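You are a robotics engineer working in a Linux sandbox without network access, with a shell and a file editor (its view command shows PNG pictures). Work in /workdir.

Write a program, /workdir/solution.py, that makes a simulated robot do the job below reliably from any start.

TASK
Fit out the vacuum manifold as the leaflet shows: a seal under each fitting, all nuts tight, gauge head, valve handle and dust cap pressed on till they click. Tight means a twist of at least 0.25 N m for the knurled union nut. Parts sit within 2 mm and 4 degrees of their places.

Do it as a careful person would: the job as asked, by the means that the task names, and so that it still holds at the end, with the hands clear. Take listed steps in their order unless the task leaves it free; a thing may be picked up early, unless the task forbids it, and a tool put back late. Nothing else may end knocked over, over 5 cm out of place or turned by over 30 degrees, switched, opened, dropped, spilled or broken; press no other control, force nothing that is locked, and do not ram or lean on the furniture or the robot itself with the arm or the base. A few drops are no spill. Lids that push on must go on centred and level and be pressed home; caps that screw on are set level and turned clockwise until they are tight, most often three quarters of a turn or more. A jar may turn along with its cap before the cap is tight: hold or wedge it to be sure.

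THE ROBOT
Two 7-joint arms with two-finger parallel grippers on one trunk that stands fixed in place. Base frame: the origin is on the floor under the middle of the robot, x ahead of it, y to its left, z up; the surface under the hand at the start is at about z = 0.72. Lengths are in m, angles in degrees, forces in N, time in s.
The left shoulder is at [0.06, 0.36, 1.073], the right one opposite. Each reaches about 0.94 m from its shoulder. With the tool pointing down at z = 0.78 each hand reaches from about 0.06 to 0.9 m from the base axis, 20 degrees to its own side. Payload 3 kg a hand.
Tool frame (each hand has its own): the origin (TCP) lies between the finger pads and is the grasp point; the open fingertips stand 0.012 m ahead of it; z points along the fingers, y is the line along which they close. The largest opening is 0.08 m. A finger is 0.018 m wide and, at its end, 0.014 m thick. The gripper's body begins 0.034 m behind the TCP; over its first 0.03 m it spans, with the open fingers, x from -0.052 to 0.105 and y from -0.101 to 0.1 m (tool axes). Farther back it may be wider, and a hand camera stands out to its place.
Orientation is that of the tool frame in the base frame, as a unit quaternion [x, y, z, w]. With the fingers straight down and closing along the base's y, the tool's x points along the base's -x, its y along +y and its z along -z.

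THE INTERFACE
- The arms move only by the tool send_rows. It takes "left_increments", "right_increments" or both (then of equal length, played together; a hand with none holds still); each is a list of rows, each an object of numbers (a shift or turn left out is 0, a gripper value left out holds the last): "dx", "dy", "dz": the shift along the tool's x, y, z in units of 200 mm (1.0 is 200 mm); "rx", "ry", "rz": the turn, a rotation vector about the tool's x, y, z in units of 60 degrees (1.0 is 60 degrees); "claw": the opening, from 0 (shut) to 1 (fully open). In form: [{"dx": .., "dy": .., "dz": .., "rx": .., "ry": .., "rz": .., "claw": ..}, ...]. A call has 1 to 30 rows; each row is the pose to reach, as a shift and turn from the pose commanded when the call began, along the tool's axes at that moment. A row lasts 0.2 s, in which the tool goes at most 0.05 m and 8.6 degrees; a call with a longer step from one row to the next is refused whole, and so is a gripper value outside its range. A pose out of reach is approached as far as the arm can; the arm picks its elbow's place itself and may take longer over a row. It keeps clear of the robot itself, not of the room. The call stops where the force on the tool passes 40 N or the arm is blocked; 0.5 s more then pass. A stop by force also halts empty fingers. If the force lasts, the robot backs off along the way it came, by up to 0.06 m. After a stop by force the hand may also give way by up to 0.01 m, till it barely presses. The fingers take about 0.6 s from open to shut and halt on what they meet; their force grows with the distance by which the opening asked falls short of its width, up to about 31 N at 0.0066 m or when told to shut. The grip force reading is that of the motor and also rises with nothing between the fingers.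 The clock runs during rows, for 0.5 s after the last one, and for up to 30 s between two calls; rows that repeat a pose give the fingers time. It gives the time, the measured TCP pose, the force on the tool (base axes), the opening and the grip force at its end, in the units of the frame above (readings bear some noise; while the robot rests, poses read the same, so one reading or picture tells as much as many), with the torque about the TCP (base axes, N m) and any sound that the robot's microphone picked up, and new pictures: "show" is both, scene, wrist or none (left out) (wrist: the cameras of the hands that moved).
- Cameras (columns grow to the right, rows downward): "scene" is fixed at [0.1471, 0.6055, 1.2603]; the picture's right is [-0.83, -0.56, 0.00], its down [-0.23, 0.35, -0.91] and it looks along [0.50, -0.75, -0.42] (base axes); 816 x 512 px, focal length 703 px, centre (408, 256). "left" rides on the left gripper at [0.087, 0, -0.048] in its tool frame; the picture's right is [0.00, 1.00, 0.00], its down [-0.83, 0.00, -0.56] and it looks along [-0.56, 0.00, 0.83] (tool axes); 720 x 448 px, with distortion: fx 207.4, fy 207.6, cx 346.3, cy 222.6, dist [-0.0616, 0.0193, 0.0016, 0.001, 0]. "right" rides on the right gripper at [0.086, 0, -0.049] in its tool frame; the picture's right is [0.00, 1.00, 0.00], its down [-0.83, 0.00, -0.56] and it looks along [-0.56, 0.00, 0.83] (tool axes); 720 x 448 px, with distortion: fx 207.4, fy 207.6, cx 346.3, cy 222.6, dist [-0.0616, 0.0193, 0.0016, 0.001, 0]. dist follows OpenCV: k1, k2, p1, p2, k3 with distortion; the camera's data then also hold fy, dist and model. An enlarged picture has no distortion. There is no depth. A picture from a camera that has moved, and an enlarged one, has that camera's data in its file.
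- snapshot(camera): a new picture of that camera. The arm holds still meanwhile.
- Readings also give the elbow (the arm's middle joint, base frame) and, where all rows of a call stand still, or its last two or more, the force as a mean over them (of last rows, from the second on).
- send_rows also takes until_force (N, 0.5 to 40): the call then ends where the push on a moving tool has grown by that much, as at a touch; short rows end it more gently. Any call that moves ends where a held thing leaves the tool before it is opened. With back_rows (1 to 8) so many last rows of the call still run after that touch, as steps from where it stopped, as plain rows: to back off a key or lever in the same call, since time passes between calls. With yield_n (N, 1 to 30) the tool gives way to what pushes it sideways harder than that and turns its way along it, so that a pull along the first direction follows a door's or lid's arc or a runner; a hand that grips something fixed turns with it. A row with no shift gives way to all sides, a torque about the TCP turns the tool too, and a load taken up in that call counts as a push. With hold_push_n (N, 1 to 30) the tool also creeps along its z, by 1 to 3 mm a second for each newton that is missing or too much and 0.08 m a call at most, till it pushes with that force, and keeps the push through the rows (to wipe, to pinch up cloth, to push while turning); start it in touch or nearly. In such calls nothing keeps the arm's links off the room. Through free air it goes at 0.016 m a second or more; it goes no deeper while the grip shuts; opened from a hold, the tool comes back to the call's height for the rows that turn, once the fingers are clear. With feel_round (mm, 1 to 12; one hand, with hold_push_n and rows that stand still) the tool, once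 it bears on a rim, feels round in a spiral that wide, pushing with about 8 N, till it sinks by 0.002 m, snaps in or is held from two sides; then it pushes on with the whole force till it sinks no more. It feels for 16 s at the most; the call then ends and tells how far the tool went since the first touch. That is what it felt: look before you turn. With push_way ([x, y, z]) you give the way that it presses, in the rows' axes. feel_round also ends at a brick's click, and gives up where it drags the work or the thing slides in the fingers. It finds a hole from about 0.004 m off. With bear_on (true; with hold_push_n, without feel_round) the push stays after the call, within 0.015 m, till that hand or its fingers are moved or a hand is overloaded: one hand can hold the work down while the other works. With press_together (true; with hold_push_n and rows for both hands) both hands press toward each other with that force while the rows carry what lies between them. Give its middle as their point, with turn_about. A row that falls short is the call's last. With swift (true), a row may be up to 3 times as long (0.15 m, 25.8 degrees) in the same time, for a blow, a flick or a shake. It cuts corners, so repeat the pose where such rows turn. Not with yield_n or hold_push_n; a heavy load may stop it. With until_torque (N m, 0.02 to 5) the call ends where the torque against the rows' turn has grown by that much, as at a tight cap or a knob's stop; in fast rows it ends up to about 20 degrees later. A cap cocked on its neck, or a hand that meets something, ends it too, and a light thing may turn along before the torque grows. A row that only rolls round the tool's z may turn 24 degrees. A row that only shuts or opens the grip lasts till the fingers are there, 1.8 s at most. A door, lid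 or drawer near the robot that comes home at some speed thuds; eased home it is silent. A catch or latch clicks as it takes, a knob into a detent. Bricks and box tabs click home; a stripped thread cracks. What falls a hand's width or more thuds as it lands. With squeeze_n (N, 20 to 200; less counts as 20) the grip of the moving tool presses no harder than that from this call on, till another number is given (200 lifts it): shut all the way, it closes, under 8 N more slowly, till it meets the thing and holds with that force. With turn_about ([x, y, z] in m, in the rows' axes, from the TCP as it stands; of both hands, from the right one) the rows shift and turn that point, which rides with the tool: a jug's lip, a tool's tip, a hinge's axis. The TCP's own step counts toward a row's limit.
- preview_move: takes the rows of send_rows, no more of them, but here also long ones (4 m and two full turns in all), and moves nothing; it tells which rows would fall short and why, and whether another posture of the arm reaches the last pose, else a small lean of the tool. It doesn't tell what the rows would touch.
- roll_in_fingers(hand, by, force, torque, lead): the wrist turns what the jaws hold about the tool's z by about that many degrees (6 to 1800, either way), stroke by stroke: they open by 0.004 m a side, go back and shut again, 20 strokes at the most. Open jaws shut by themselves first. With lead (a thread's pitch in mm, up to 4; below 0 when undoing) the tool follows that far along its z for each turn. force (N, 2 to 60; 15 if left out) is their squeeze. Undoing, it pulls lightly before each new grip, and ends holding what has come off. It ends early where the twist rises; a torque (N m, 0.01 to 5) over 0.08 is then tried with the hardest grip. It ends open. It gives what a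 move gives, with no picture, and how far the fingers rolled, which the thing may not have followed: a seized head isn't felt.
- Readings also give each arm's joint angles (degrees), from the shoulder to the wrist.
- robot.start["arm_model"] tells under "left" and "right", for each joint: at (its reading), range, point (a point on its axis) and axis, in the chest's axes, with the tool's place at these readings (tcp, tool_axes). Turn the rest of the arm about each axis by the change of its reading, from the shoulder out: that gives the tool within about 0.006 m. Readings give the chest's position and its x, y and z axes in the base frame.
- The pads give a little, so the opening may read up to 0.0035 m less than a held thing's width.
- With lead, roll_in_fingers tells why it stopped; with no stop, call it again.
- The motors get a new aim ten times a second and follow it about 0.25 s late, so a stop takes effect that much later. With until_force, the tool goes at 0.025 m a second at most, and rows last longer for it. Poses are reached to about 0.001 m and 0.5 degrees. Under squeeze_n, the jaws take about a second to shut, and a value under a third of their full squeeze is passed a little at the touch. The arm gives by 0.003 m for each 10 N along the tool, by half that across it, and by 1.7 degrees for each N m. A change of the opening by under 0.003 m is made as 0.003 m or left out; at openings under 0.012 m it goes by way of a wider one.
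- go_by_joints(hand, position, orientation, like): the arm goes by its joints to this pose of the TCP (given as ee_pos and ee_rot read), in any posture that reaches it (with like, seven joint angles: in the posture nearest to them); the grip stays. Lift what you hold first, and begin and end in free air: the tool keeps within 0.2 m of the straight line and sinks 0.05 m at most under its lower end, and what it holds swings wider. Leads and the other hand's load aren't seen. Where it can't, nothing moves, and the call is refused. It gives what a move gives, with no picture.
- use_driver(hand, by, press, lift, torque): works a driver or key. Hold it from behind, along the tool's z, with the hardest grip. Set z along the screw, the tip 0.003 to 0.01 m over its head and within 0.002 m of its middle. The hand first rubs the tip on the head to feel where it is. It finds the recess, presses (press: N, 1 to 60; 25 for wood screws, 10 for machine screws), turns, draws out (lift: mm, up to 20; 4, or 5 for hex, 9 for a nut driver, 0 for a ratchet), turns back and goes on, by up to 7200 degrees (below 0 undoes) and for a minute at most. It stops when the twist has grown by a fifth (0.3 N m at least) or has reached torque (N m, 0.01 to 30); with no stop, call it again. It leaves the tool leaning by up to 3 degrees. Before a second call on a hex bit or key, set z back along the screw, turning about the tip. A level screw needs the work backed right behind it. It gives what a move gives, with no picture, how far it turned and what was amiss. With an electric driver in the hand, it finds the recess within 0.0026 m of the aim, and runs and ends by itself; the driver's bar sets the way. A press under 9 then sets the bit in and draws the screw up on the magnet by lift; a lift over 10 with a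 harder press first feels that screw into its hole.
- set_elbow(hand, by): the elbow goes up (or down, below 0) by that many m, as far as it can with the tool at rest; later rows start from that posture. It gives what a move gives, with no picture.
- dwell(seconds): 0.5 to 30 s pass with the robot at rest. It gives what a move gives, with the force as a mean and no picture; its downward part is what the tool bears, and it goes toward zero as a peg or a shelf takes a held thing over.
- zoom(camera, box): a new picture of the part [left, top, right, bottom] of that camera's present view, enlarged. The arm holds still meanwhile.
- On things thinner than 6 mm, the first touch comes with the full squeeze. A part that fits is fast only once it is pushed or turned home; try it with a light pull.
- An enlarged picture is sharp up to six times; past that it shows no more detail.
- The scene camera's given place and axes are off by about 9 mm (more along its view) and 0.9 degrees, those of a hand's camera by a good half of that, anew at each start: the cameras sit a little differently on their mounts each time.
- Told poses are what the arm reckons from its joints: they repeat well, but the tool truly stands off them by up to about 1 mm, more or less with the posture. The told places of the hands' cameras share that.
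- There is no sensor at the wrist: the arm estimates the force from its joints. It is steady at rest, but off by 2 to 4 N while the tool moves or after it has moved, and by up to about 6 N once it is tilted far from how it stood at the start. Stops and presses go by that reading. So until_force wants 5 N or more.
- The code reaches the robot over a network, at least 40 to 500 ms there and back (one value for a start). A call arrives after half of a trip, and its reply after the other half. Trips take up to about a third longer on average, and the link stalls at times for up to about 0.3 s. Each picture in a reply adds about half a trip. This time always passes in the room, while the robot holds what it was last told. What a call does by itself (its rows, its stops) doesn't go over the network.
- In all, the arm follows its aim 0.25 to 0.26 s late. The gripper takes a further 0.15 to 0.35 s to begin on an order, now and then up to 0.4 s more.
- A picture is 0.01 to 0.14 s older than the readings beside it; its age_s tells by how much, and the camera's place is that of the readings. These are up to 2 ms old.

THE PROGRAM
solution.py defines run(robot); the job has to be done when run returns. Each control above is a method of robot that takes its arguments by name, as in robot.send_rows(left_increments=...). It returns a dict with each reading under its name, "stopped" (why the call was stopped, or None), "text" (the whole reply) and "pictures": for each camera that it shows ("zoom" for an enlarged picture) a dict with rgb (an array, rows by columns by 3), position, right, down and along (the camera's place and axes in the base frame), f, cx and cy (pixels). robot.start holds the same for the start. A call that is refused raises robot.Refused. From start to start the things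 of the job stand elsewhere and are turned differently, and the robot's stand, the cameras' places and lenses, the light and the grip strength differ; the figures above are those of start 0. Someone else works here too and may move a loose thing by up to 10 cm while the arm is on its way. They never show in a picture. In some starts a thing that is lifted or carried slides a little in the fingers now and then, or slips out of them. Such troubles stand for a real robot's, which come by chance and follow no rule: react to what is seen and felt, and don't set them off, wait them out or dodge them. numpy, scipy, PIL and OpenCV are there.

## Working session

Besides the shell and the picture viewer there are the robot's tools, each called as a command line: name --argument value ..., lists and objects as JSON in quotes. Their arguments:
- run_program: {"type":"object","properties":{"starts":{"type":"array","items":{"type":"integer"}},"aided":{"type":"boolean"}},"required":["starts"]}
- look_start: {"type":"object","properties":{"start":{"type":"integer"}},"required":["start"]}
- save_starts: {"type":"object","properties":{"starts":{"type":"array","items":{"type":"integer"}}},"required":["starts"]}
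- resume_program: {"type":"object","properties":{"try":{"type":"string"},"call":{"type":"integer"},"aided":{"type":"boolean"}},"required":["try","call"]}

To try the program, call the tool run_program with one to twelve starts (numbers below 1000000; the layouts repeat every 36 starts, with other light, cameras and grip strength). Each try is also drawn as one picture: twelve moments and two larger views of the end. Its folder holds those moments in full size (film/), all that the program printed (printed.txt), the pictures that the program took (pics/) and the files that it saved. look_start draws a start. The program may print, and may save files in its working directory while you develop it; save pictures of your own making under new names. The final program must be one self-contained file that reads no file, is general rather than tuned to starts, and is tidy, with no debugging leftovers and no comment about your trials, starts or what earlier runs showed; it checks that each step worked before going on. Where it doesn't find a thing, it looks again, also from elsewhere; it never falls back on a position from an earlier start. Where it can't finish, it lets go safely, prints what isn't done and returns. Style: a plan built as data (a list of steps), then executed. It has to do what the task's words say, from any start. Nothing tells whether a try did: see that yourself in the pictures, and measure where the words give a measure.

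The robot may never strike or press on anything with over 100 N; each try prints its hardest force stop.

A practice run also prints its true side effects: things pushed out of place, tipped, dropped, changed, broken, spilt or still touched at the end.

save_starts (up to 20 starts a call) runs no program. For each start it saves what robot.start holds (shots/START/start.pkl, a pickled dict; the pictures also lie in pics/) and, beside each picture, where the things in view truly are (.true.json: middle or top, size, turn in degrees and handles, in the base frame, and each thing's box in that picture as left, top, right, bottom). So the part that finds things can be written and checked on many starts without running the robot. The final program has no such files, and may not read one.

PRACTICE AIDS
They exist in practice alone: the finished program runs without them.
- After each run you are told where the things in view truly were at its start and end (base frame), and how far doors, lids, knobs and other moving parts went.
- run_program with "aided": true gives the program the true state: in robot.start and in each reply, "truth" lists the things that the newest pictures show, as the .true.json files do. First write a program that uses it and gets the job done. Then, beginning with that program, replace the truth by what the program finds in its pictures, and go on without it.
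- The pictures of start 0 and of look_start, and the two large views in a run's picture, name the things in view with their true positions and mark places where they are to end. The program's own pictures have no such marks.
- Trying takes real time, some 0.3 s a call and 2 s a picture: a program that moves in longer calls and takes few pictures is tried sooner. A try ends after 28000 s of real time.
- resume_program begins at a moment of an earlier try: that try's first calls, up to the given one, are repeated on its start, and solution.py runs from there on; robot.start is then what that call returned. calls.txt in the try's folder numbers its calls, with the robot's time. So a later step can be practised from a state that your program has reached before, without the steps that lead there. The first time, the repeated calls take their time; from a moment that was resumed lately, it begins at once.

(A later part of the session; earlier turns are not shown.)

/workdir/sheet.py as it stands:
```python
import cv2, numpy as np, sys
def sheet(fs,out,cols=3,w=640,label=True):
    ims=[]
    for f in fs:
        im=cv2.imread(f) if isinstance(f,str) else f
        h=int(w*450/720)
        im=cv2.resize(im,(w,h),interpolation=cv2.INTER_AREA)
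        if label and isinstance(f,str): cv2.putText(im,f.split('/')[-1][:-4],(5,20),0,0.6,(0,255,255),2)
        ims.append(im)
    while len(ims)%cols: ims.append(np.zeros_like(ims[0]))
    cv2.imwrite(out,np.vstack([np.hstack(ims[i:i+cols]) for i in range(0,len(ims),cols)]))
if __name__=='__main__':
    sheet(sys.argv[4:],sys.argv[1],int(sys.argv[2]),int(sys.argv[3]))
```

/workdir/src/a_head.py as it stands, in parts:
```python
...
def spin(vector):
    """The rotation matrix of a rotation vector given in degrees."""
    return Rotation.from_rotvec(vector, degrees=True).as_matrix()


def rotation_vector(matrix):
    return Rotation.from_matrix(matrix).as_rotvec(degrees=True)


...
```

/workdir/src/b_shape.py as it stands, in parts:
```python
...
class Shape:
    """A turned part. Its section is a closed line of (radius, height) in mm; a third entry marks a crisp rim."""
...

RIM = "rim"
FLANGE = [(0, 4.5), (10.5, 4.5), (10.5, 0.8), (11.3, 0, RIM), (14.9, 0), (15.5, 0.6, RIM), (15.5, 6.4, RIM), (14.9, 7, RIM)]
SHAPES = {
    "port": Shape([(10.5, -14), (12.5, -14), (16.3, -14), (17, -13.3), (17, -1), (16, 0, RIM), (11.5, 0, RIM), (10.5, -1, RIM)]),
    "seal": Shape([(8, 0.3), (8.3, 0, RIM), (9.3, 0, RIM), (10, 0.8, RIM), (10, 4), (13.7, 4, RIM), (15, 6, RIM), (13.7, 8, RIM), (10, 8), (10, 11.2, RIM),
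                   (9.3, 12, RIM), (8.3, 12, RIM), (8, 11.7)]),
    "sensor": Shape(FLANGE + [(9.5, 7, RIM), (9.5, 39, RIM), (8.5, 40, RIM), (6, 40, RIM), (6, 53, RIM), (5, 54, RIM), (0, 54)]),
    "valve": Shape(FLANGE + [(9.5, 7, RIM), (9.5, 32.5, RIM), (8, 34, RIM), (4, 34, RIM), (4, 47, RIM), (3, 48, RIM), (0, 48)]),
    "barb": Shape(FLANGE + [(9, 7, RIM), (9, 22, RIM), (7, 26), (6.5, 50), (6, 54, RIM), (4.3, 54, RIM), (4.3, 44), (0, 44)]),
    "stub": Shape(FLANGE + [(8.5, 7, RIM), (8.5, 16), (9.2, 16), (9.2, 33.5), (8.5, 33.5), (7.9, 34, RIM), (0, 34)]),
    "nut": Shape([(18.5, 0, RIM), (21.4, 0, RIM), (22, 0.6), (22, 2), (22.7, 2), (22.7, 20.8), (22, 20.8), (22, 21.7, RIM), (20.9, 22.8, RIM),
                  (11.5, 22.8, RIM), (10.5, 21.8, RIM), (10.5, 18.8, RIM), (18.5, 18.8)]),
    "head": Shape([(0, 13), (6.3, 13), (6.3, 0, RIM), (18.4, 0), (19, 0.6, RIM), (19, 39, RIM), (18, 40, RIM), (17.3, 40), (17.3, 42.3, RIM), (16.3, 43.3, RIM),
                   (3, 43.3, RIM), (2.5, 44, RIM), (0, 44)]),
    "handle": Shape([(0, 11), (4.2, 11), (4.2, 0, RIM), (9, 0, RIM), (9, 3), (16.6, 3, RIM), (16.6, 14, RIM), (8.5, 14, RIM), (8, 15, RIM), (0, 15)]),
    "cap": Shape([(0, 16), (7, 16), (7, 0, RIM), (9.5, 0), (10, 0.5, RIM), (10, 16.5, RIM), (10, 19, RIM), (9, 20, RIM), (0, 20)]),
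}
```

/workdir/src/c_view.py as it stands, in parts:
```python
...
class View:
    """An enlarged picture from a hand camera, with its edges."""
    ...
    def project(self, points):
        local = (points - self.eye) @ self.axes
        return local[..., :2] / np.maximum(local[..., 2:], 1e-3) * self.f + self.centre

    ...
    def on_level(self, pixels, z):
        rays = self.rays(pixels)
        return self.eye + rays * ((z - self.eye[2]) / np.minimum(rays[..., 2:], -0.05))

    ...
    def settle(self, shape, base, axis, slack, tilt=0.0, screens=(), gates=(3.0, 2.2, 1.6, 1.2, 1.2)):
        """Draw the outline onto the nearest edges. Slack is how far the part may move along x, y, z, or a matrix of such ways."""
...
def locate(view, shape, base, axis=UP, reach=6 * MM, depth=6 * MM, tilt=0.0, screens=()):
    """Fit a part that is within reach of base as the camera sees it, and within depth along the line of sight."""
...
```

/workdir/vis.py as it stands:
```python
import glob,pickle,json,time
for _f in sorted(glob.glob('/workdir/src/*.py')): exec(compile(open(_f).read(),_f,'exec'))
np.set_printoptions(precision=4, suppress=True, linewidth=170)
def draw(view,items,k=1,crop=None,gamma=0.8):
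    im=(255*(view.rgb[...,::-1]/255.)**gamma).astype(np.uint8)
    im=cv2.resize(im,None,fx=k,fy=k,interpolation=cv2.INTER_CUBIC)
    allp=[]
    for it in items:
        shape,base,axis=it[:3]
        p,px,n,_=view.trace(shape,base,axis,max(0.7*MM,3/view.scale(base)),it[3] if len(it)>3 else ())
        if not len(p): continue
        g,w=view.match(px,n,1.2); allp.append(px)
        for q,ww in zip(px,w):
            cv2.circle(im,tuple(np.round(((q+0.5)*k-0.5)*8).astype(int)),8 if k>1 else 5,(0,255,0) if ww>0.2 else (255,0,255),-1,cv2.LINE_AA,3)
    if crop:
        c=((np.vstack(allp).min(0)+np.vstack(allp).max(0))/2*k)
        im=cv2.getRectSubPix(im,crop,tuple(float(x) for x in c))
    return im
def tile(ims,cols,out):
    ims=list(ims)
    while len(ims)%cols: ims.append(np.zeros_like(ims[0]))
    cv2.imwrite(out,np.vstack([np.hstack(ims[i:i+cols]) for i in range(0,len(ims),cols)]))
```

```bash
cd /workdir && python3 - <<'E'
s=open('src/b_shape.py').read()
i=s.index('RIM = "rim"')
s=s[:i]+'''RIM = "rim"
FLANGE = [(0, 4.5), (10.5, 4.5), (10.5, 0.8), (11.3, 0), (15, 0), (15.5, 0.5, RIM), (15.5, 6.4, RIM), (15, 7, RIM)]
SHAPES = {
    "port": Shape([(10.35, -14), (16, -14), (16, -12.5), (17, -11.75, RIM), (17, -1.4, RIM), (16.1, -0.5, RIM), (15.55, 0, RIM), (11.3, 0, RIM),
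                   (10.35, -1.1, RIM)]),
    "seal": Shape([(7.95, 0.5), (8.4, 0), (9.25, 0), (10.05, 1, RIM), (10.05, 4), (13.35, 4), (15.05, 6, RIM), (13.35, 8, RIM), (10.05, 8, RIM),
                   (10.05, 11, RIM), (9.25, 12, RIM), (8.4, 12), (7.95, 11.5, RIM)]),
    "sensor": Shape(FLANGE + [(9.5, 7, RIM), (9.5, 39, RIM), (8.5, 40, RIM), (6, 40.5, RIM), (6, 53, RIM), (5, 54, RIM), (0, 54)]),
    "valve": Shape(FLANGE + [(9.5, 7, RIM), (9.5, 31, RIM), (8.5, 32, RIM), (4, 32.4, RIM), (4, 47, RIM), (3, 48, RIM), (0, 48)]),
    "barb": Shape(FLANGE + [(9.5, 7, RIM), (9.5, 23, RIM), (8.5, 24, RIM), (6.9, 24.3, RIM), (5.9, 30), (6.9, 30.3, RIM), (5.9, 36), (6.9, 36.3, RIM),
                            (5.9, 42), (6.9, 42.3, RIM), (5.9, 48), (6.9, 48.3, RIM), (5.8, 54, RIM), (4.25, 54, RIM), (4.25, 44), (0, 44)]),
    "stub": Shape(FLANGE + [(8.5, 7, RIM), (8.5, 16), (9.3, 16), (9.3, 33.5), (8.4, 33.5, RIM), (7.85, 34, RIM), (0, 34)]),
    "nut": Shape([(18.5, 0), (21.4, 0), (22, 0.6, RIM), (22, 2), (22.7, 2), (22.7, 20.5), (22, 20.5), (22, 21.75, RIM), (20.95, 22.8, RIM),
                  (11.1, 22.8, RIM), (10.15, 21.85, RIM), (10.15, 19.6, RIM), (18.5, 19)]),
    "head": Shape([(0, 13), (6.3, 13), (6.3, 0), (18.6, 0), (19, 0.35, RIM), (19, 13.1, RIM), (18.6, 14), (19, 14.75, RIM), (19, 38.6, RIM), (18, 39.8, RIM),
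                   (17.55, 40.5), (17.55, 42.15, RIM), (16.05, 43.7, RIM), (3.05, 44, RIM), (2.45, 44.8, RIM), (0, 44.8)]),
    "handle": Shape([(0, 11), (4.2, 11), (4.2, 0), (9, 0), (9, 3), (16.6, 3, RIM), (16.6, 14, RIM), (8.5, 14, RIM), (8, 15, RIM), (0, 15)]),
    "cap": Shape([(0, 16), (7, 16), (7, 0), (9.7, 0), (10.3, 0.65, RIM), (10.3, 16, RIM), (10, 17), (10.3, 18), (10.3, 18.75, RIM), (9.05, 20, RIM), (0, 20)]),
}
'''
open('src/b_shape.py','w').write(s)
E
python3 t2.py 2>&1 | cut -c1-400; python3 - <<'E'
import pickle,json
s=pickle.load(open('/workdir/shots/0/start.pkl','rb'))
print(s.keys())
print(json.dumps(s['arm_model'],default=lambda o:o.tolist()))
print({k:v for k,v in s['pictures']['right'].items() if k!='rgb'})
E
```

```text
right [ 1.1507  3.1862 -7.0804  0.621   0.5928  0.0522]
['cap', 'head', 'nut', 'port', 'seal', 'sensor', 'stub', 'valve'] [[ -0.2139   0.1017  -0.0459]
 [ -0.0891   0.2613  -0.1348]
 [ -0.0482   0.0998   0.0873]
 [-15.4217  -1.9519   1.0656]
 [ -0.4001   0.4901  -0.0538]
 [ -0.9604   0.5482   0.0898]
 [ -0.6302  -0.065    0.1493]
 [ -0.3148   0.4691  -0.0845]]
[[-0.0, -0.1, 0.9], [0.6, 0.1, 0.4], [-0.2, 0.2, -0.3], [-0.3, -0.0, 0.3], [-0.5, -0.2, -0.3], [2.1, 1.4, -0.4], [0.9, -0.8, -0.1], [0.2, 0.5, -0.3], [-0.5, -0.4, -0.2], [-0.8, 0.2, -0.5], [0.5, -0.1, -0.5], [0.9, -0.4, -0.8], [-0.2, -0.4, -0.4], [0.1, 0.7, 0.2], [-0.0, -1.2, 0.5], [-1.0, 0.0, 0.3], [1.3, 0.6, 0.1], [-1.5, -0.5, 0.6], [0.0, 0.5, 0.4], [0.3, -1.3, -0.2], [-0.3, 0.5, 0.4], [0.2, -0.
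left [3.4476 7.4005 7.1306 0.327  0.3462 0.1803]
['barb', 'nut'] [[-1.3957 -0.1256 -0.0269]
 [-0.6498 -0.8548  0.032 ]]
[[-0.1, -0.7, -0.8], [-1.3, 0.9, -0.9], [-0.0, -1.0, -0.8], [0.3, -0.2, -0.6], [-0.3, -0.1, 0.2], [0.5, 0.8, 0.4], [0.6, 0.5, 0.2], [-0.0, -0.3, 0.9]]
dict_keys(['stopped', 'text', 'time', 'left_ee_pos', 'left_ee_rot', 'left_force', 'left_torque', 'left_opening', 'left_grasp_force', 'left_joint angles', 'left_elbow', 'right_ee_pos', 'right_ee_rot', 'right_force', 'right_torque', 'right_opening', 'right_grasp_force', 'right_joint angles', 'right_elbow', 'chest position', 'chest axes', 'pictures', 'arm_model'])
{"left": {"at": [12.93, 17.14, 6.5, 99.94, -2.14, 63.05, 20.09], "range": [[-164.0, 164.0], [-99.0, 99.0], [-164.0, 164.0], [6.0, 174.0], [-164.0, 164.0], [-33.0, 179.0], [-209.0, 119.0]], "point": [[0.06, 0.36, 0.0], [0.06, 0.36, 0.0], [0.1508, 0.3392, 0.302], [0.225, 0.3125, 0.2778], [0.5826, 0.1849, 0.1772], [0.5826, 0.1849, 0.1772], [0.6652, 0.1546, 0.0702]], "axis": [[0.0, 0.0, -1.0], [0.2238, 0.9746, 0.0], [-0.2872, 0.0659, -0.9556], [0.3278, 0.9442, -0.0333], [-0.837, 0.3066, 0.4533], [0.3439, 0.939, 0.0], [0.0001, 0.0, 1.0]], "slides": [false, false, false, false, false, false, false], "tcp": [0.6652, 0.1546, -0.0298], "tool_axes": [[-1.0, 0.0004, 0.0001], [0.0004, 1.0, 0.0], [-0.0001, 0.0, -1.0]]}, "right": {"at": [0.76, -21.45, 2.95, 150.27, 1.35, 51.09, 2.62], "range": [[-164.0, 164.0], [-99.0, 99.0], [-164.0, 164.0], [6.0, 174.0], [-164.0, 164.0], [-33.0, 179.0], [-209.0, 119.0]], "point": [[0.06, -0.36, 0.0], [0.06, -0.36, 0.0], [-0.0555, -0.3615, 0.2941], [0.0211, -0.3563, 0.3242], [0.3715, -0.3381, 0.1477], [0.3715, -0.3381, 0.1477], [0.4595, -0.3341, 0.0408]], "axis": [[0.0, 0.0, 1.0], [-0.0132, 0.9999, 0.0], [-0.3656, -0.0048, 0.9308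], [-0.0612, 0.998, -0.0188], [0.7781, 0.0358, -0.6271], [-0.0465, 0.9989, -0.0005], [0.0013, -0.0005, -1.0]], "slides": [false, false, false, false, false, false, false], "tcp": [0.4596, -0.3341, -0.0592], "tool_axes": [[-1.0, -0.0007, -0.0013], [-0.0007, 1.0, -0.0005], [0.0013, -0.0005, -1.0]]}}
{'position': array([ 0.3726, -0.3344,  1.063 ]), 'right': array([-5.0e-04,  1.0e+00, -1.2e-03]), 'down': array([0.826 , 0.0011, 0.5637]), 'along': array([ 5.637e-01, -7.000e-04, -8.260e-01]), 'f': 207.4, 'cx': 346.3, 'cy': 222.6, 'fy': 207.6, 'dist': array([-0.0616,  0.0193,  0.0016,  0.001 ,  0.    ]), 'model': 'radial', 'age_s': 0.037}
```

```bash
cd /workdir && cat > dev/base1.py <<'E'

import pickle, time, json
np.set_printoptions(precision=4, suppress=True, linewidth=160)
MOUNT={'right':np.r_[1.15*MM,3.19*MM,-7.08*MM,0.62,0.59,0.05],'left':np.r_[3.45*MM,7.4*MM,7.13*MM,0.33,0.35,0.18]}
SHORT={'centring seal':'seal','sensor tube':'sensor','brass vent valve':'valve','copper hose barb':'barb','blue blanking stub':'stub','knurled union nut':'nut','green gauge head':'head','black valve handle':'handle','red dust cap':'cap'}
def down(yaw=0.0, lean=0.0):
    R0 = np.array([[-1.,0,0],[0,1,0],[0,0,-1]])
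    return spin([0,0,yaw]) @ R0 @ spin([0,-lean,0])
CAM={}
class Hand:
    def __init__(s, robot, side):
        s.robot, s.side = robot, side
        s.take(robot.start); s.cp, s.cR = s.p.copy(), s.R.copy()
    def take(s, r):
        s.r = r
        s.p = np.array(r[s.side+'_ee_pos']); s.R = Rotation.from_quat(r[s.side+'_ee_rot']).as_matrix()
        s.f = np.array(r[s.side+'_force']); s.t=np.array(r[s.side+'_torque']); s.w = r[s.side+'_opening']; s.q=np.array(r[s.side+'_joint angles'])
        return r
    def rows(s, p, R, step=0.045, astep=8.0, claw=None):
        d = s.cR.T @ (np.array(p)-s.cp); rv = rotation_vector(s.cR.T @ R)
        n = max(1, int(np.ceil(max(np.linalg.norm(d)/step, np.linalg.norm(rv)/astep))))
        out=[]
        for k in range(1,n+1):
            a=d*k/n/0.2; b=rv*k/n/60
            row=dict(dx=a[0],dy=a[1],dz=a[2],rx=b[0],ry=b[1],rz=b[2])
            if claw is not None: row['claw']=claw
            out.append({k:float(v) for k,v in row.items()})
        return out
    def sync(s): s.cp,s.cR=s.p.copy(),s.R.copy()
    def send(s,rows,**kw):
        r=s.take(s.robot.send_rows(**{s.side+'_increments':rows}, **kw)); s.sync(); return r
    def move(s, p, R=None, step=0.045, astep=8.0, claw=None, **kw):
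        R = s.cR if R is None else R
        rows=s.rows(p,R,step,astep,claw)
        assert len(rows)<=30
        r=s.take(s.robot.send_rows(**{s.side+'_increments':rows}, **kw))
        if r['stopped'] or np.linalg.norm(s.p-p)>0.004 and s.w>0: s.sync()
        else: s.cp,s.cR=np.array(p,float),R.copy()
        return r
    def claw(s,w,**kw): return s.move(s.cp,claw=w/0.08,**kw)
    def aim(s,p,R=None,**kw):
        s.move(p,R,**kw)
        for k in range(2):
            e=np.array(p)-s.p
            if np.linalg.norm(e)>0.0003: s.move(s.cp+e)
    def rep(s, tag=''):
        extra=[l for l in s.r['text'].split('\n') if not l.startswith(('time','left_','right_','chest','truth','picture','{','['))]
        print(tag, 't',s.r['time'],'p',s.p,'e',((s.p-s.cp)*1000).round(1),'yaw %.1f'%np.degrees(np.arctan2(-s.R[1,0],-s.R[0,0])),'tilt',np.degrees(s.R[:2,2]).round(1),'f',s.f,'tq',s.t,'w',s.w,s.r['stopped'] or '',' | '.join(extra)[:330])
    def zoom_at(s, X, half=60):
        off=np.array([0.087,0,-0.048]); ax=np.array([[0,1,0],[-0.826,0,-0.5637],[-0.5637,0,0.826]]).T
        Rc=s.R@ax; pc=s.p+s.R@off
        K=np.array([[207.4,0,346.3],[0,207.6,222.6],[0,0,1]])
        uv=cv2.projectPoints(((np.array(X)-pc)@Rc).reshape(1,3),np.zeros(3),np.zeros(3),K,np.array([-0.0616,0.0193,0.0016,0.001,0]))[0].ravel()
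        hv=half*448/720
        r=s.robot.zoom(camera=s.side,box=[int(uv[0]-half),int(uv[1]-hv),int(uv[0]+half),int(uv[1]+hv)])
        s.z=r
        return View(r['pictures']['zoom'],MOUNT[s.side])
    def true(s,near,rad=0.03):
        t=s.z.get('truth') or []
        if isinstance(t,dict): t=t.get('things',t)
        for o in t:
            if np.linalg.norm(np.array(o['centre'][:2])-np.array(near)[:2])<rad: print('    truth',o['name'],o['centre'],o['foot_top_z'],'tilt',o['tilt'],'yaw',o['yaw'],{k:v for k,v in o.items() if k not in('name','centre','foot_top_z','tilt','yaw','box','size')})
def find(h,name,X,z=TABLE,yaw=0,up=0.085,reach=8):
    X=np.array([X[0],X[1],z]); sh=SHAPES[name]
    h.move(X+[0,0,up+sh.height/2]+down(yaw)[:,0]*0.02,down(yaw))
    v=h.zoom_at(X+UP*sh.height/2,62)
    b,a,sc,_=locate(v,sh,X,reach=reach*MM,depth=3*MM)
    b=v.on_level(v.project(b),z); b,a,sc,_=v.settle(sh,b,UP,[2*MM,2*MM,0.01*MM])
    print('found',name,b,round(sc,2)); return b
E
cat > dev/e5.py <<'E'
def pick(h,name,X,tip,wide,yaw=0):
    b=find(h,name,X,yaw=yaw)
    h.move(b+[0,0,max(0.05,SHAPES[name].height+0.03)],claw=wide/0.08)
    h.aim(b+[0,0,tip+0.012]); h.claw(0); h.rep('grip '+name)
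    off=b-h.p
    h.move([h.cp[0],h.cp[1],0.90]); return off
def put(h,name,off,seat,lift,force,wide):
    h.move([*(seat-off)[:2],0.90],down(0))
    h.aim(seat-off+[0,0,lift]); h.rep('above')
    v=h.zoom_at(seat+[0,0,0.01],70); h.true(seat)
    h.move(h.cp-[0,0,lift+0.004],step=0.002,until_force=force); h.rep('down'); print('   left to go',(h.p+off-seat)*1000)
def run(robot):
    R=Hand(robot,'right'); L=Hand(robot,'left')
    L.move([0.40,0.35,1.05])
    P=find(R,'port',[0.7755,-0.110],0.796)
    off=pick(R,'seal',[0.667,-0.057],0.0035,0.045)
    put(R,'seal',off,P-[0,0,0.004],0.010,6,0.04)
    R.claw(0.04); R.rep('open'); R.move(R.cp+[-0.02,0,0.07]); R.zoom_at(P,62); R.true(P); R.move([*R.cp[:2],0.9])
    R.move([0.786,-0.401,0.9])
    off=pick(R,'valve',[0.786,-0.401],0.016,0.04)
    put(R,'valve',off,P+[0,0,0.004],0.010,6,0.04)
    R.claw(0.04); R.rep('open'); R.move(R.cp+[0,0,0.06]); R.zoom_at(P+[0,0,0.02],62); R.true(P); R.move([*R.cp[:2],0.9])
    R.move([0.607,-0.375,0.9])
    off=pick(R,'nut',[0.607,-0.375],0.012,0.06)
    put(R,'nut',off,P+[0,0,-0.008],0.062,6,0.04)
    R.zoom_at(P+[0,0,0.01],70); R.true(P)
    pickle.dump(dict(P=P,off=off),open('state.pkl','wb'))
    for k in range(4):
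        R.send([dict(rz=(i+1)*15/60) for i in range(4)],hold_push_n=5,until_torque=0.4); R.rep('turn')
        R.zoom_at(P+[0,0,0.01],70); R.true(P)
        if k==0:
            R.claw(0.056); R.move(R.cp,down(70)); R.claw(0); R.rep('regrip')
E
cat src/*.py dev/base1.py dev/e5.py > solution.py
```

```text
(no output)
```

run_program --starts '[0]' --aided true

```text
start 0: the program crashed; ended at 70 s after 53 calls; force stops 1, the hardest at 40 N; side effects: vm nut1 is still touched; picture: runs/009_start0/film.png
truly, at the start (base frame, m): centring seal middle [0.75, 0.109, 0.726], turned -126.0 degrees; sensor tube middle [0.672, 0.01, 0.747], turned -148.0 degrees; centring seal middle [0.754, 0.24, 0.726], turned -31.0 degrees; brass vent valve middle [0.786, -0.401, 0.744], turned -115.0 degrees; centring seal middle [0.842, 0.157, 0.726], turned -38.0 degrees; copper hose barb middle [0.808, 0.065, 0.747], turned -21.0 degrees; centring seal middle [0.667, -0.057, 0.726], turned 20.0 degrees; blue blanking stub middle [0.657, -0.145, 0.737], turned -22.0 degrees; knurled union nut middle [0.631, 0.084, 0.731], turned 172.0 degrees; knurled union nut middle [0.607, -0.375, 0.731], turned 98.0 degrees; knurled union nut middle [0.891, -0.489, 0.731], turned -152.0 degrees; knurled union nut middle [0.656, -0.251, 0.731], turned 33.0 degrees; green gauge head middle [0.548, -0.238, 0.742], turned 153.0 degrees; black valve handle middle [0.596, -0.014, 0.727], turned -157.0 degrees; red dust cap middle [0.462, -0.085, 0.73], turned 134.0 degrees; black grooved roller middle [0.655, 0.302, 0.74], turned -90.0 degrees
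truly, at the end (base frame, m): centring seal middle [0.75, 0.109, 0.726], turned -126.0 degrees; sensor tube middle [0.673, 0.01, 0.747], turned -148.0 degrees; centring seal middle [0.754, 0.24, 0.726], turned -31.0 degrees; brass vent valve middle [0.704, -0.413, 0.744], turned -108.0 degrees; centring seal middle [0.842, 0.157, 0.726], turned -38.0 degrees; copper hose barb middle [0.808, 0.065, 0.747], turned -21.0 degrees; centring seal middle [0.775, -0.11, 0.798], turned 20.0 degrees; blue blanking stub middle [0.657, -0.145, 0.737], turned -22.0 degrees; knurled union nut middle [0.631, 0.084, 0.731], turned 172.0 degrees; knurled union nut middle [0.775, -0.112, 0.862], turned 99.0 degrees; knurled union nut middle [0.891, -0.489, 0.731], turned -152.0 degrees; knurled union nut middle [0.656, -0.251, 0.731], turned 33.0 degrees; green gauge head middle [0.548, -0.238, 0.742], turned 153.0 degrees; black valve handle middle [0.596, -0.014, 0.727], turned -157.0 degrees; red dust cap middle [0.462, -0.085, 0.73], turned 134.0 degrees; manifold leaflet middle [1.009, -0.138, 0.853], turned -92.0 degrees
.6 -0.8] yaw 0.2 tilt [0.1 0. ] f [ 1.  -0.6  1. ] tq [ 0.24 -0.01 -0.17] w 0.0  right joints allow a turn about the tool's z of: [140.0, -230.0] | stops so far: 1, the hardest at 40 N
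above t 45.1 p [ 0.7741 -0.1103  0.8375] e [ 0.2  1.  -1.1] yaw 0.2 tilt [-0.   0.1] f [-0.3  0.   1.1] tq [ 0.21 -0.15 -0.04] w 0.0  right joints allow a turn about the tool's z of: [110.0, -250.0] | stops so far: 1, the hardest at 40 N
    truth centring seal [0.775, -0.11, 0.798] [0.792, 0.804] tilt 0 yaw 20.0 {}
down t 48.0 p [ 0.774  -0.1103  0.8238] e [ 0.1  1.  -0.8] yaw 0.2 tilt [0.1 0.1] f [ 0.9 -2.2  1.7] tq [ 0.38  0.03 -0.02] w 0.0  right joints allow a turn about the tool's z of: [110.0, -250.0] | stops so far: 1, the hardest at 40 N
   left to go [-0.3736  0.2115 -4.1995]
open t 49.3 p [ 0.7739 -0.1102  0.8238] e [-0.   1.1 -0.8] yaw 0.2 tilt [-0.   0.1] f [ 0.8 -2.3  1.7] tq [ 0.39  0.03 -0.02] w 0.0399  right joints allow a turn about the tool's z of: [110.0, -250.0] | stops so far: 1, the hardest at 40 N
    truth centring seal [0.775, -0.11, 0.798] [0.792, 0.804] tilt 0 yaw 20.0 {}
found nut [ 0.6068 -0.375   0.72  ] 0.46
grip nut t 62.6 p [ 0.6071 -0.3752  0.7441] e [ 1.2  0.6 -1.4] yaw 0.3 tilt [0.1 0. ] f [ 0.7 -0.7  0.8] tq [ 0.16 -0.07 -0.23] w 0.0449  right joints allow a turn about the tool's z of: [160.0, -250.0] | stops so far: 1, the hardest at 40 N
above t 69.2 p [ 0.7749 -0.1115  0.8746] e [ 0.4  0.2 -0.6] yaw 0.3 tilt [0. 0.] f [-0.6 -1.6  1.2] tq [ 0.15 -0.15 -0.09] w 0.0449  right joints allow a turn about the tool's z of: [110.0, -250.0] | stops so far: 1, the hardest at 40 N
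    truth centring seal [0.775, -0.11, 0.798] [0.792, 0.804] tilt 0 yaw 20.0 {}
    truth knurled union nut [0.775, -0.112, 0.862] [0.85, 0.874] tilt 0 yaw 99.0 {}
Traceback (most recent call last):
  File "solution.py", line 360, in run
    put(R,'nut',off,P+[0,0,-0.008],0.062,6,0.04)
    ~~~^^^^^^^^^^^^^^^^^^^^^^^^^^^^^^^^^^^^^^^^^
  File "solution.py", line 346, in put
    h.move(h.cp-[0,0,lift+0.004],step=0.002,until_force=force); h.rep('down'); print('   left to go',(h.p+off-seat)*1000)
    ~~~~~~^^^^^^^^^^^^^^^^^^^^^^^^^^^^^^^^^^^^^^^^^^^^^^^^^^^^
  File "solution.py", line 301, in move
    assert len(rows)<=30
           ^^^^^^^^^^^^^
AssertionError
```

```bash
cd /workdir && head -16 runs/009_start0/printed.txt | cut -c1-330; cat runs/009_start0/calls.txt | head -40 | tr '\n' ';'; ls runs/009_start0/pics; python3 sheet.py v/a.png 3 520 runs/009_start0/pics/*zoom.png
```

```text
found port [ 0.7745 -0.1107  0.796 ] 0.49
found seal [ 0.6666 -0.0565  0.72  ] 0.7
grip seal t 15.0 p [ 0.6681 -0.0554  0.7384] e [ 0.2  0.2 -0.2] yaw 0.5 tilt [0.2 1.5] f [-2.4  0.2 12.9] tq [ 0.76 -0.12  0.15] w 0.0287  right joints allow a turn about the tool's z of: [120.0, -270.0] | stops so far: 1, the hardest at 40 N
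above t 20.2 p [ 0.7759 -0.1098  0.8204] e [ 0.4 -0.9 -0.2] yaw -0.2 tilt [ 0.1 -0.2] f [ 0.8 -1.2  2.5] tq [ 0.18 -0.07 -0.05] w 0.0287  right joints allow a turn about the tool's z of: [110.0, -250.0] | stops so far: 1, the hardest at 40 N
    truth centring seal [0.775, -0.11, 0.808] [0.802, 0.814] tilt 0 yaw 20.0 {}
down t 23.0 p [ 0.7757 -0.1099  0.8101] e [0. 0. 0.] yaw -0.2 tilt [ 0.1 -0.2] f [-0.1 -0.5  1.5] tq [ 0.05 -0.16  0.07] w 0.0287 stopped in row 8 (right hand): the force on the tool changed by as much as was asked; the commanded pose now lies on the row's line, as far along as the tool got right joints allow a turn about the to
   left to go [-0.301  -0.2136 -0.2999]
open t 24.3 p [ 0.7757 -0.11    0.8101] e [ 0.  -0.1  0. ] yaw -0.2 tilt [ 0.1 -0.2] f [-0.1 -0.5  1.2] tq [ 0.04 -0.16  0.06] w 0.0396  right joints allow a turn about the tool's z of: [110.0, -250.0] | stops so far: 1, the hardest at 40 N
    truth centring seal [0.775, -0.11, 0.798] [0.792, 0.804] tilt 0 yaw 20.0 {}
found valve [ 0.7857 -0.4003  0.72  ] 0.46
grip valve t 37.7 p [ 0.7856 -0.4001  0.748 ] e [ 0.9  0.6 -0.8] yaw 0.2 tilt [0.1 0. ] f [ 1.  -0.6  1. ] tq [ 0.24 -0.01 -0.17] w 0.0  right joints allow a turn about the tool's z of: [140.0, -230.0] | stops so far: 1, the hardest at 40 N
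above t 45.1 p [ 0.7741 -0.1103  0.8375] e [ 0.2  1.  -1.1] yaw 0.2 tilt [-0.   0.1] f [-0.3  0.   1.1] tq [ 0.21 -0.15 -0.04] w 0.0  right joints allow a turn about the tool's z of: [110.0, -250.0] | stops so far: 1, the hardest at 40 N
    truth centring seal [0.775, -0.11, 0.798] [0.792, 0.804] tilt 0 yaw 20.0 {}
down t 48.0 p [ 0.774  -0.1103  0.8238] e [ 0.1  1.  -0.8] yaw 0.2 tilt [0.1 0.1] f [ 0.9 -2.2  1.7] tq [ 0.38  0.03 -0.02] w 0.0  right joints allow a turn about the tool's z of: [110.0, -250.0] | stops so far: 1, the hardest at 40 N
   left to go [-0.3736  0.2115 -4.1995]
open t 49.3 p [ 0.7739 -0.1102  0.8238] e [-0.   1.1 -0.8] yaw 0.2 tilt [-0.   0.1] f [ 0.8 -2.3  1.7] tq [ 0.39  0.03 -0.02] w 0.0399  right joints allow a turn about the tool's z of: [110.0, -250.0] | stops so far: 1, the hardest at 40 N
1 3.0 s send_rows;2 5.6 s send_rows;3 5.8 s zoom;4 7.8 s send_rows;5 8.1 s zoom;6 10.1 s send_rows;7 11.3 s send_rows;8 12.2 s send_rows;9 13.1 s send_rows;10 15.0 s send_rows;11 16.6 s send_rows;12 18.0 s send_rows;13 19.2 s send_rows;14 20.2 s send_rows;15 20.4 s zoom;16 23.0 s send_rows;17 24.3 s send_rows;18 25.6 s send_rows;19 25.8 s zoom;20 26.9 s send_rows;21 29.0 s send_rows;22 30.4 s send_rows;23 30.6 s zoom;24 32.6 s send_rows;25 34.5 s send_rows;26 35.5 s send_rows;27 36.4 s send_rows;28 37.7 s send_rows;29 40.0 s send_rows;30 42.1 s send_rows;31 43.3 s send_rows;32 44.2 s send_rows;33 45.1 s send_rows;34 45.3 s zoom;35 48.0 s send_rows;36 49.3 s send_rows;37 50.6 s send_rows;38 50.8 s zoom;39 52.1 s send_rows;40 54.4 s send_rows;000_left.json
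000_left.png
000_right.json
000_right.png
000_scene.json
000_scene.png
004_zoom.json
004_zoom.png
006_zoom.json
006_zoom.png
018_zoom.json
018_zoom.png
023_zoom.json
023_zoom.png
028_zoom.json
028_zoom.png
042_zoom.json
042_zoom.png
047_zoom.json
047_zoom.png
051_zoom.json
051_zoom.png
065_zoom.json
065_zoom.png
```

View /workdir/v/a.png

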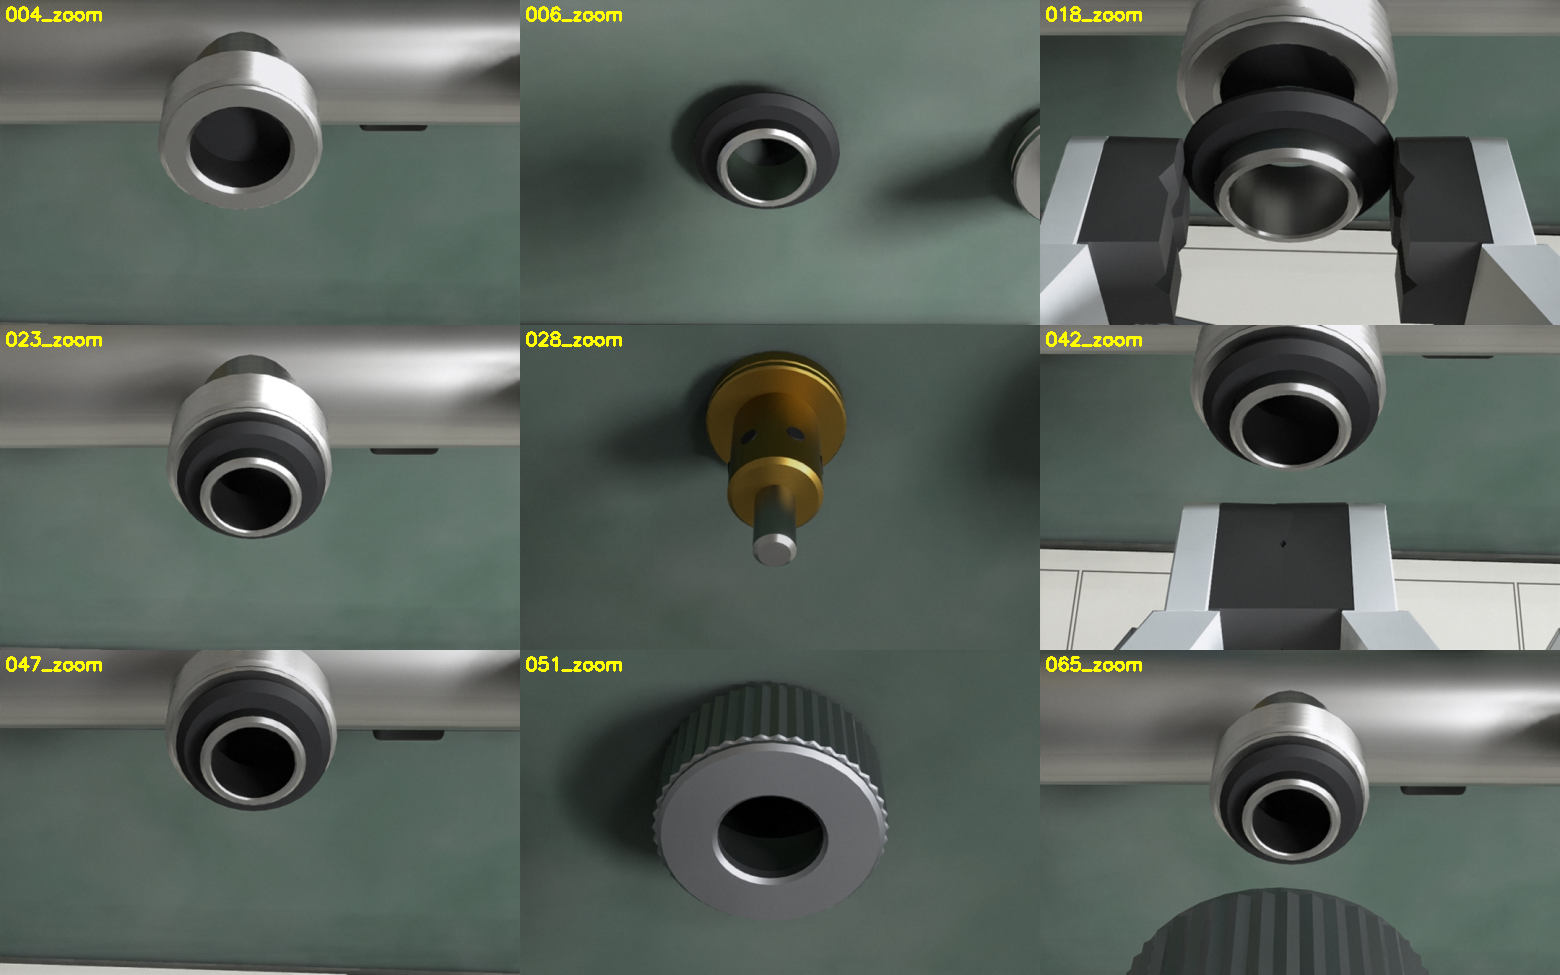

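```bash
cd /workdir && python3 - <<'E'
s=open('dev/base1.py').read()
s=s.replace("if not l.startswith(('time',","if not l.startswith(('right joints','left joints','stops so far','time',")
s+='''
def pick(h,name,X,tip,wide,yaw=0):
    for k in range(2):
        b=find(h,name,X,yaw=yaw)
        h.move(b+[0,0,max(0.05,SHAPES[name].height+0.03)],claw=wide/0.08)
        h.move(b+[0,0,tip+0.012],until_force=10); h.claw(0); h.rep('grip '+name)
        off=b-h.p
        h.move([h.cp[0],h.cp[1],0.90])
        if h.w>0.004: return off
        h.zoom_at(b,200)
        X=min((o['centre'] for o in h.z['truth'] if SHORT.get(o['name'])==name),key=lambda c:np.linalg.norm(c-b))
def put(h,name,off,seat,lift,force,yaw=0,beyond=0.004):
    h.move([*(seat-off)[:2],0.90],down(yaw))
    h.aim(seat-off+[0,0,lift]); h.rep('above')
    v=h.zoom_at(seat+[0,0,0.01],70); h.true(seat)
    h.move(h.cp-[0,0,lift+beyond],step=max(0.002,lift/25),until_force=force); h.rep('down'); print('   left to go',(h.p+off-seat)*1000)
'''
open('dev/base1.py','w').write(s)
E
cat > dev/e6.py <<'E'
def run(robot):
    R=Hand(robot,'right'); L=Hand(robot,'left')
    P=np.array([0.7745,-0.1107,0.796])
    R.move([0.786,-0.401,0.9])
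    off=pick(R,'valve',[0.786,-0.401],0.016,0.04)
    put(R,'valve',off,P+[0,0,0.004],0.010,6)
    R.claw(0.04); R.rep('open'); R.move(R.cp+[0,0,0.06]); R.zoom_at(P+[0,0,0.02],62); R.true(P); R.move([*R.cp[:2],0.9])
    R.move([0.607,-0.375,0.9])
    off=pick(R,'nut',[0.607,-0.375],0.012,0.06)
    put(R,'nut',off,P+[0,0,-0.008],0.062,6)
    R.zoom_at(P+[0,0,0.01],70); R.true(P)
    print('off',off)
    for k in range(3):
        R.send([dict(rz=(i+1)*10/60) for i in range(3)],hold_push_n=5,until_torque=0.4); R.rep('turn')
        R.zoom_at(P+[0,0,0.01],70); R.true(P)
E
cat src/*.py dev/base1.py dev/e6.py > solution.py
```

```text
(no output)
```

resume_program --try "009_start0" --call 20 --aided true

```text
start 0: the program ran to its end; ended at 88 s after 44 calls; force stops 1, the hardest at 40 N; side effects: vm nut1 is still touched; picture: runs/010_start0/film.png
truly, at the start (base frame, m): centring seal middle [0.75, 0.109, 0.726], turned -126.0 degrees; sensor tube middle [0.672, 0.01, 0.747], turned -148.0 degrees; centring seal middle [0.754, 0.24, 0.726], turned -31.0 degrees; brass vent valve middle [0.786, -0.401, 0.744], turned -115.0 degrees; centring seal middle [0.842, 0.157, 0.726], turned -38.0 degrees; copper hose barb middle [0.808, 0.065, 0.747], turned -21.0 degrees; centring seal middle [0.667, -0.057, 0.726], turned 20.0 degrees; blue blanking stub middle [0.657, -0.145, 0.737], turned -22.0 degrees; knurled union nut middle [0.631, 0.084, 0.731], turned 172.0 degrees; knurled union nut middle [0.607, -0.375, 0.731], turned 98.0 degrees; knurled union nut middle [0.891, -0.489, 0.731], turned -152.0 degrees; knurled union nut middle [0.656, -0.251, 0.731], turned 33.0 degrees; green gauge head middle [0.548, -0.238, 0.742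], turned 153.0 degrees; black valve handle middle [0.596, -0.014, 0.727], turned -157.0 degrees; red dust cap middle [0.462, -0.085, 0.73], turned 134.0 degrees; black grooved roller middle [0.655, 0.302, 0.74], turned -90.0 degrees
truly, at the end (base frame, m): centring seal middle [0.75, 0.109, 0.726], turned -126.0 degrees; sensor tube middle [0.673, 0.01, 0.747], turned -148.0 degrees; centring seal middle [0.754, 0.24, 0.726], turned -31.0 degrees; brass vent valve middle [0.775, -0.111, 0.824], turned -109.0 degrees; centring seal middle [0.842, 0.157, 0.726], turned -38.0 degrees; copper hose barb middle [0.808, 0.065, 0.747], turned -21.0 degrees; centring seal middle [0.775, -0.111, 0.798], turned 20.0 degrees; blue blanking stub middle [0.657, -0.145, 0.737], turned -22.0 degrees; knurled union nut middle [0.631, 0.084, 0.731], turned 172.0 degrees; knurled union nut middle [0.775, -0.111, 0.804], turned 14.0 degrees; knurled union nut middle [0.891, -0.489, 0.731], turned -152.0 degrees; knurled union nut middle [0.656, -0.251, 0.731], turned 33.0 degrees; green gauge head middle [0.548, -0.238, 0.742], turned 153.0 degrees; black valve handle middle [0.596, -0.014, 0.727], turned -157.0 degrees; red dust cap middle [0.462, -0.085, 0.73], turned 134.0 degrees; manifold leaflet middle [1.009, -0.138, 0.853], turned -92.0 degrees
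04] tilt 0 yaw 20.0 {}
found nut [ 0.6067 -0.3751  0.72  ] 0.52
grip nut t 69.3 p [ 0.6055 -0.3753  0.7435] e [-1.2 -0.2 -0.5] yaw -0.1 tilt [0.1 0.1] f [ 0.8 -0.6  1.2] tq [-0.1   0.01  0.1 ] w 0.0446  
above t 76.1 p [ 0.774  -0.1112  0.8731] e [-0.6 -0.3 -0.9] yaw -0.1 tilt [0.1 0.1] f [-0.1 -0.4  0.4] tq [ 0.1  -0.04 -0.26] w 0.0446  
    truth brass vent valve [0.774, -0.111, 0.824] [0.8, 0.848] tilt 0 yaw -108.0 {}
    truth centring seal [0.775, -0.111, 0.798] [0.792, 0.804] tilt 0 yaw 20.0 {}
    truth knurled union nut [0.776, -0.112, 0.861] [0.85, 0.873] tilt 0 yaw 99.0 {}
down t 82.3 p [ 0.7731 -0.1103  0.8166] e [0. 0. 0.] yaw -0.1 tilt [0.1 0.2] f [-0.5 -0.6  1.9] tq [ 0.25 -0.07 -0.05] w 0.0446 stopped in row 25 (right hand): the force on the tool changed by as much as was asked; the commanded pose now lies on the row's line, as far along as the tool got stopped in row 25 (right hand): the force on the tool changed by as much as was asked; the commanded pose now lies on the row's line, as far along as the tool got
   left to go [-0.1716  0.6373  5.1024]
    truth brass vent valve [0.775, -0.111, 0.824] [0.8, 0.848] tilt 0 yaw -109.0 {}
    truth centring seal [0.775, -0.111, 0.798] [0.792, 0.804] tilt 0 yaw 20.0 {}
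    truth knurled union nut [0.775, -0.111, 0.804] [0.793, 0.816] tilt 0 yaw 99.0 {}
off [ 0.0012  0.0002 -0.0235]
turn t 84.1 p [ 0.7734 -0.1094  0.8164] e [0. 0. 0.] yaw -30.1 tilt [0.3 0.1] f [-4.2  2.8  5.8] tq [ 0.28 -0.26  0.  ] w 0.0446  
    truth brass vent valve [0.775, -0.111, 0.824] [0.8, 0.848] tilt 0 yaw -109.0 {}
    truth centring seal [0.775, -0.111, 0.798] [0.792, 0.804] tilt 0 yaw 20.0 {}
    truth knurled union nut [0.775, -0.111, 0.804] [0.793, 0.816] tilt 0 yaw 70.0 {}
turn t 85.8 p [ 0.7742 -0.1088  0.8164] e [0. 0. 0.] yaw -59.9 tilt [0.2 0.1] f [1.1 4.3 3.8] tq [ 0.02 -0.22 -0.1 ] w 0.0446  
    truth brass vent valve [0.775, -0.111, 0.824] [0.8, 0.848] tilt 0 yaw -109.0 {}
    truth centring seal [0.775, -0.111, 0.798] [0.792, 0.804] tilt 0 yaw 20.0 {}
    truth knurled union nut [0.775, -0.111, 0.804] [0.793, 0.816] tilt 0 yaw 40.0 {}
turn t 87.5 p [ 0.7752 -0.1101  0.8161] e [0. 0. 0.] yaw -90.3 tilt [ 0.2 -0. ] f [1.7 2.5 6.6] tq [0.05 0.01 0.08] w 0.0442  
    truth brass vent valve [0.775, -0.111, 0.824] [0.8, 0.848] tilt 0 yaw -109.0 {}
    truth centring seal [0.775, -0.111, 0.798] [0.792, 0.804] tilt 0 yaw 20.0 {}
    truth knurled union nut [0.775, -0.111, 0.804] [0.792, 0.816] tilt 0 yaw 14.0 {}
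```

```bash
cd /workdir && head -12 runs/010_start0/printed.txt | cut -c1-250; tail -3 runs/010_start0/calls.txt; cat > dev/e7.py <<'E'
def run(robot):
    R=Hand(robot,'right')
    P=np.array([0.7745,-0.1107,0.796])
    R.claw(0.056); R.move([0.7735,-0.1105,0.8165],down(0)); R.claw(0)
    for k in range(7):
        R.take(robot.roll_in_fingers(hand='right',by=120,force=30,torque=0.4,lead=2)); R.sync(); R.rep('roll')
        R.zoom_at(P+[0,0,0.01],70); R.true(P)
E
sed -i "s/ | '.join(extra)\[:330\]/ | '.join(extra)[:420]/; s/,s.r\['stopped'\] or '',/,/; s/if np.linalg.norm(np.array(o\['centre'\]\[:2\])-np.array(near)\[:2\])<rad: print/if np.linalg.norm(np.array(o['centre'][:2])-np.array(near)[:2])<rad and (not only or SHORT.get(o['name']) in only): print/; s/def true(s,near,rad=0.03)/def true(s,near,rad=0.03,only=())/" dev/base1.py; sed -i "s/R.true(P)/R.true(P,only=['nut'])/" dev/e7.py; cat src/*.py dev/base1.py dev/e7.py > solution.py
```

```text
found valve [ 0.7856 -0.4003  0.72  ] 0.49
grip valve t 37.4 p [ 0.7866 -0.3996  0.7479] e [ 1.   0.7 -0.1] yaw 0.5 tilt [0.3 0.1] f [ 1.9 -0.4  0.1] tq [0.08 0.16 0.2 ] w 0.0  
found valve [ 0.7037 -0.4133  0.72  ] 0.49
grip valve t 46.9 p [ 0.7048 -0.413   0.7472] e [ 1.1  0.3 -0.8] yaw 0.5 tilt [0.3 0.1] f [-0.7  0.   1.6] tq [ 0.09 -0.25  0.1 ] w 0.0182  
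above t 53.7 p [ 0.7754 -0.1107  0.8371] e [ 0.4 -0.4  0.6] yaw 0.2 tilt [-0.1  0.2] f [ 0.3 -0.8 -0.1] tq [0.13 0.07 0.1 ] w 0.0182  
    truth brass vent valve [0.775, -0.111, 0.834] [0.81, 0.858] tilt 0 yaw -108.0 {}
    truth centring seal [0.775, -0.11, 0.798] [0.792, 0.804] tilt 0 yaw 20.0 {}
down t 56.6 p [ 0.7762 -0.1099  0.8275] e [0. 0. 0.] yaw 0.2 tilt [-0.   0.2] f [ 0.2 -0.9  1.8] tq [0.03 0.   0.02] w 0.0182 stopped in row 8 (right hand): the force on the tool changed by as much as was asked; the commanded pose now lies on the row
   left to go [0.559  0.5326 0.3001]
open t 58.0 p [ 0.7754 -0.1105  0.8274] e [-0.8 -0.6 -0.1] yaw 0.2 tilt [-0.   0.1] f [-0.5  0.1  2.5] tq [ 0.02 -0.02  0.03] w 0.0403  
    truth brass vent valve [0.774, -0.111, 0.824] [0.8, 0.848] tilt 0 yaw -108.0 {}
    truth centring seal [0.775, -0.111, 0.798] [0.792, 0.804] tilt 0 yaw 20.0 {}
62 86.0 s zoom
63 87.5 s send_rows
64 87.8 s zoom
```

resume_program --try "010_start0" --call 64 --aided true

```text
start 0: the program crashed; ended at 93 s after 5 calls; force stops 2, the hardest at 49 N; side effects: none; picture: runs/011_start0/film.png
truly, at the start (base frame, m): centring seal middle [0.75, 0.109, 0.726], turned -126.0 degrees; sensor tube middle [0.672, 0.01, 0.747], turned -148.0 degrees; centring seal middle [0.754, 0.24, 0.726], turned -31.0 degrees; brass vent valve middle [0.786, -0.401, 0.744], turned -115.0 degrees; centring seal middle [0.842, 0.157, 0.726], turned -38.0 degrees; copper hose barb middle [0.808, 0.065, 0.747], turned -21.0 degrees; centring seal middle [0.667, -0.057, 0.726], turned 20.0 degrees; blue blanking stub middle [0.657, -0.145, 0.737], turned -22.0 degrees; knurled union nut middle [0.631, 0.084, 0.731], turned 172.0 degrees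; knurled union nut middle [0.607, -0.375, 0.731], turned 98.0 degrees; knurled union nut middle [0.891, -0.489, 0.731], turned -152.0 degrees; knurled union nut middle [0.656, -0.251, 0.731], turned 33.0 degrees; green gauge head middle [0.548, -0.238, 0.742], turned 153.0 degrees; black valve handle middle [0.596, -0.014, 0.727], turned -157.0 degrees; red dust cap middle [0.462, -0.085, 0.73], turned 134.0 degrees; black grooved roller middle [0.655, 0.302, 0.74], turned -90.0 degrees
truly, at the end (base frame, m): centring seal middle [0.75, 0.109, 0.726], turned -126.0 degrees; sensor tube middle [0.673, 0.01, 0.747], turned -148.0 degrees; centring seal middle [0.754, 0.24, 0.726], turned -31.0 degrees; brass vent valve middle [0.707, -0.298, 0.731], turned 150.0 degrees; centring seal middle [0.842, 0.157, 0.726], turned -38.0 degrees; copper hose barb middle [0.808, 0.065, 0.747], turned -21.0 degrees; centring seal middle [0.775, -0.11, 0.798], turned 20.0 degrees; blue blanking stub middle [0.657, -0.145, 0.737], turned -22.0 degrees; knurled union nut middle [0.631, 0.084, 0.731], turned 172.0 degrees; knurled union nut middle [0.607, -0.375, 0.731], turned 98.0 degrees; knurled union nut middle [0.891, -0.489, 0.731], turned -152.0 degrees; knurled union nut middle [0.656, -0.251, 0.731], turned 33.0 degrees; green gauge head middle [0.548, -0.238, 0.742], turned 153.0 degrees; black valve handle middle [0.596, -0.014, 0.727], turned -157.0 degrees; red dust cap middle [0.462, -0.085, 0.73], turned 134.0 degrees; manifold leaflet middle [1.009, -0.138, 0.853], turned -92.0 degrees
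roll t 93.1 p [ 0.7261 -0.2731  0.7924] e [0. 0. 0.] yaw -75.9 tilt [-1.5 -0.7] f [1.1 1.8 1.8] tq [-0.24 -0.06 -0.12] w 0.0 fingers rolled: 0.0 | strokes: 0 | stopped: the jaws are shut, and hold nothing
Traceback (most recent call last):
  File "solution.py", line 358, in run
    R.zoom_at(P+[0,0,0.01],70); R.true(P,only=['nut'])
    ~~~~~~~~~^^^^^^^^^^^^^^^^^
  File "solution.py", line 321, in zoom_at
    r=s.robot.zoom(camera=s.side,box=[int(uv[0]-half),int(uv[1]-hv),int(uv[0]+half),int(uv[1]+hv)])
Refused: -2190049 is not a number from 0 to 720
```

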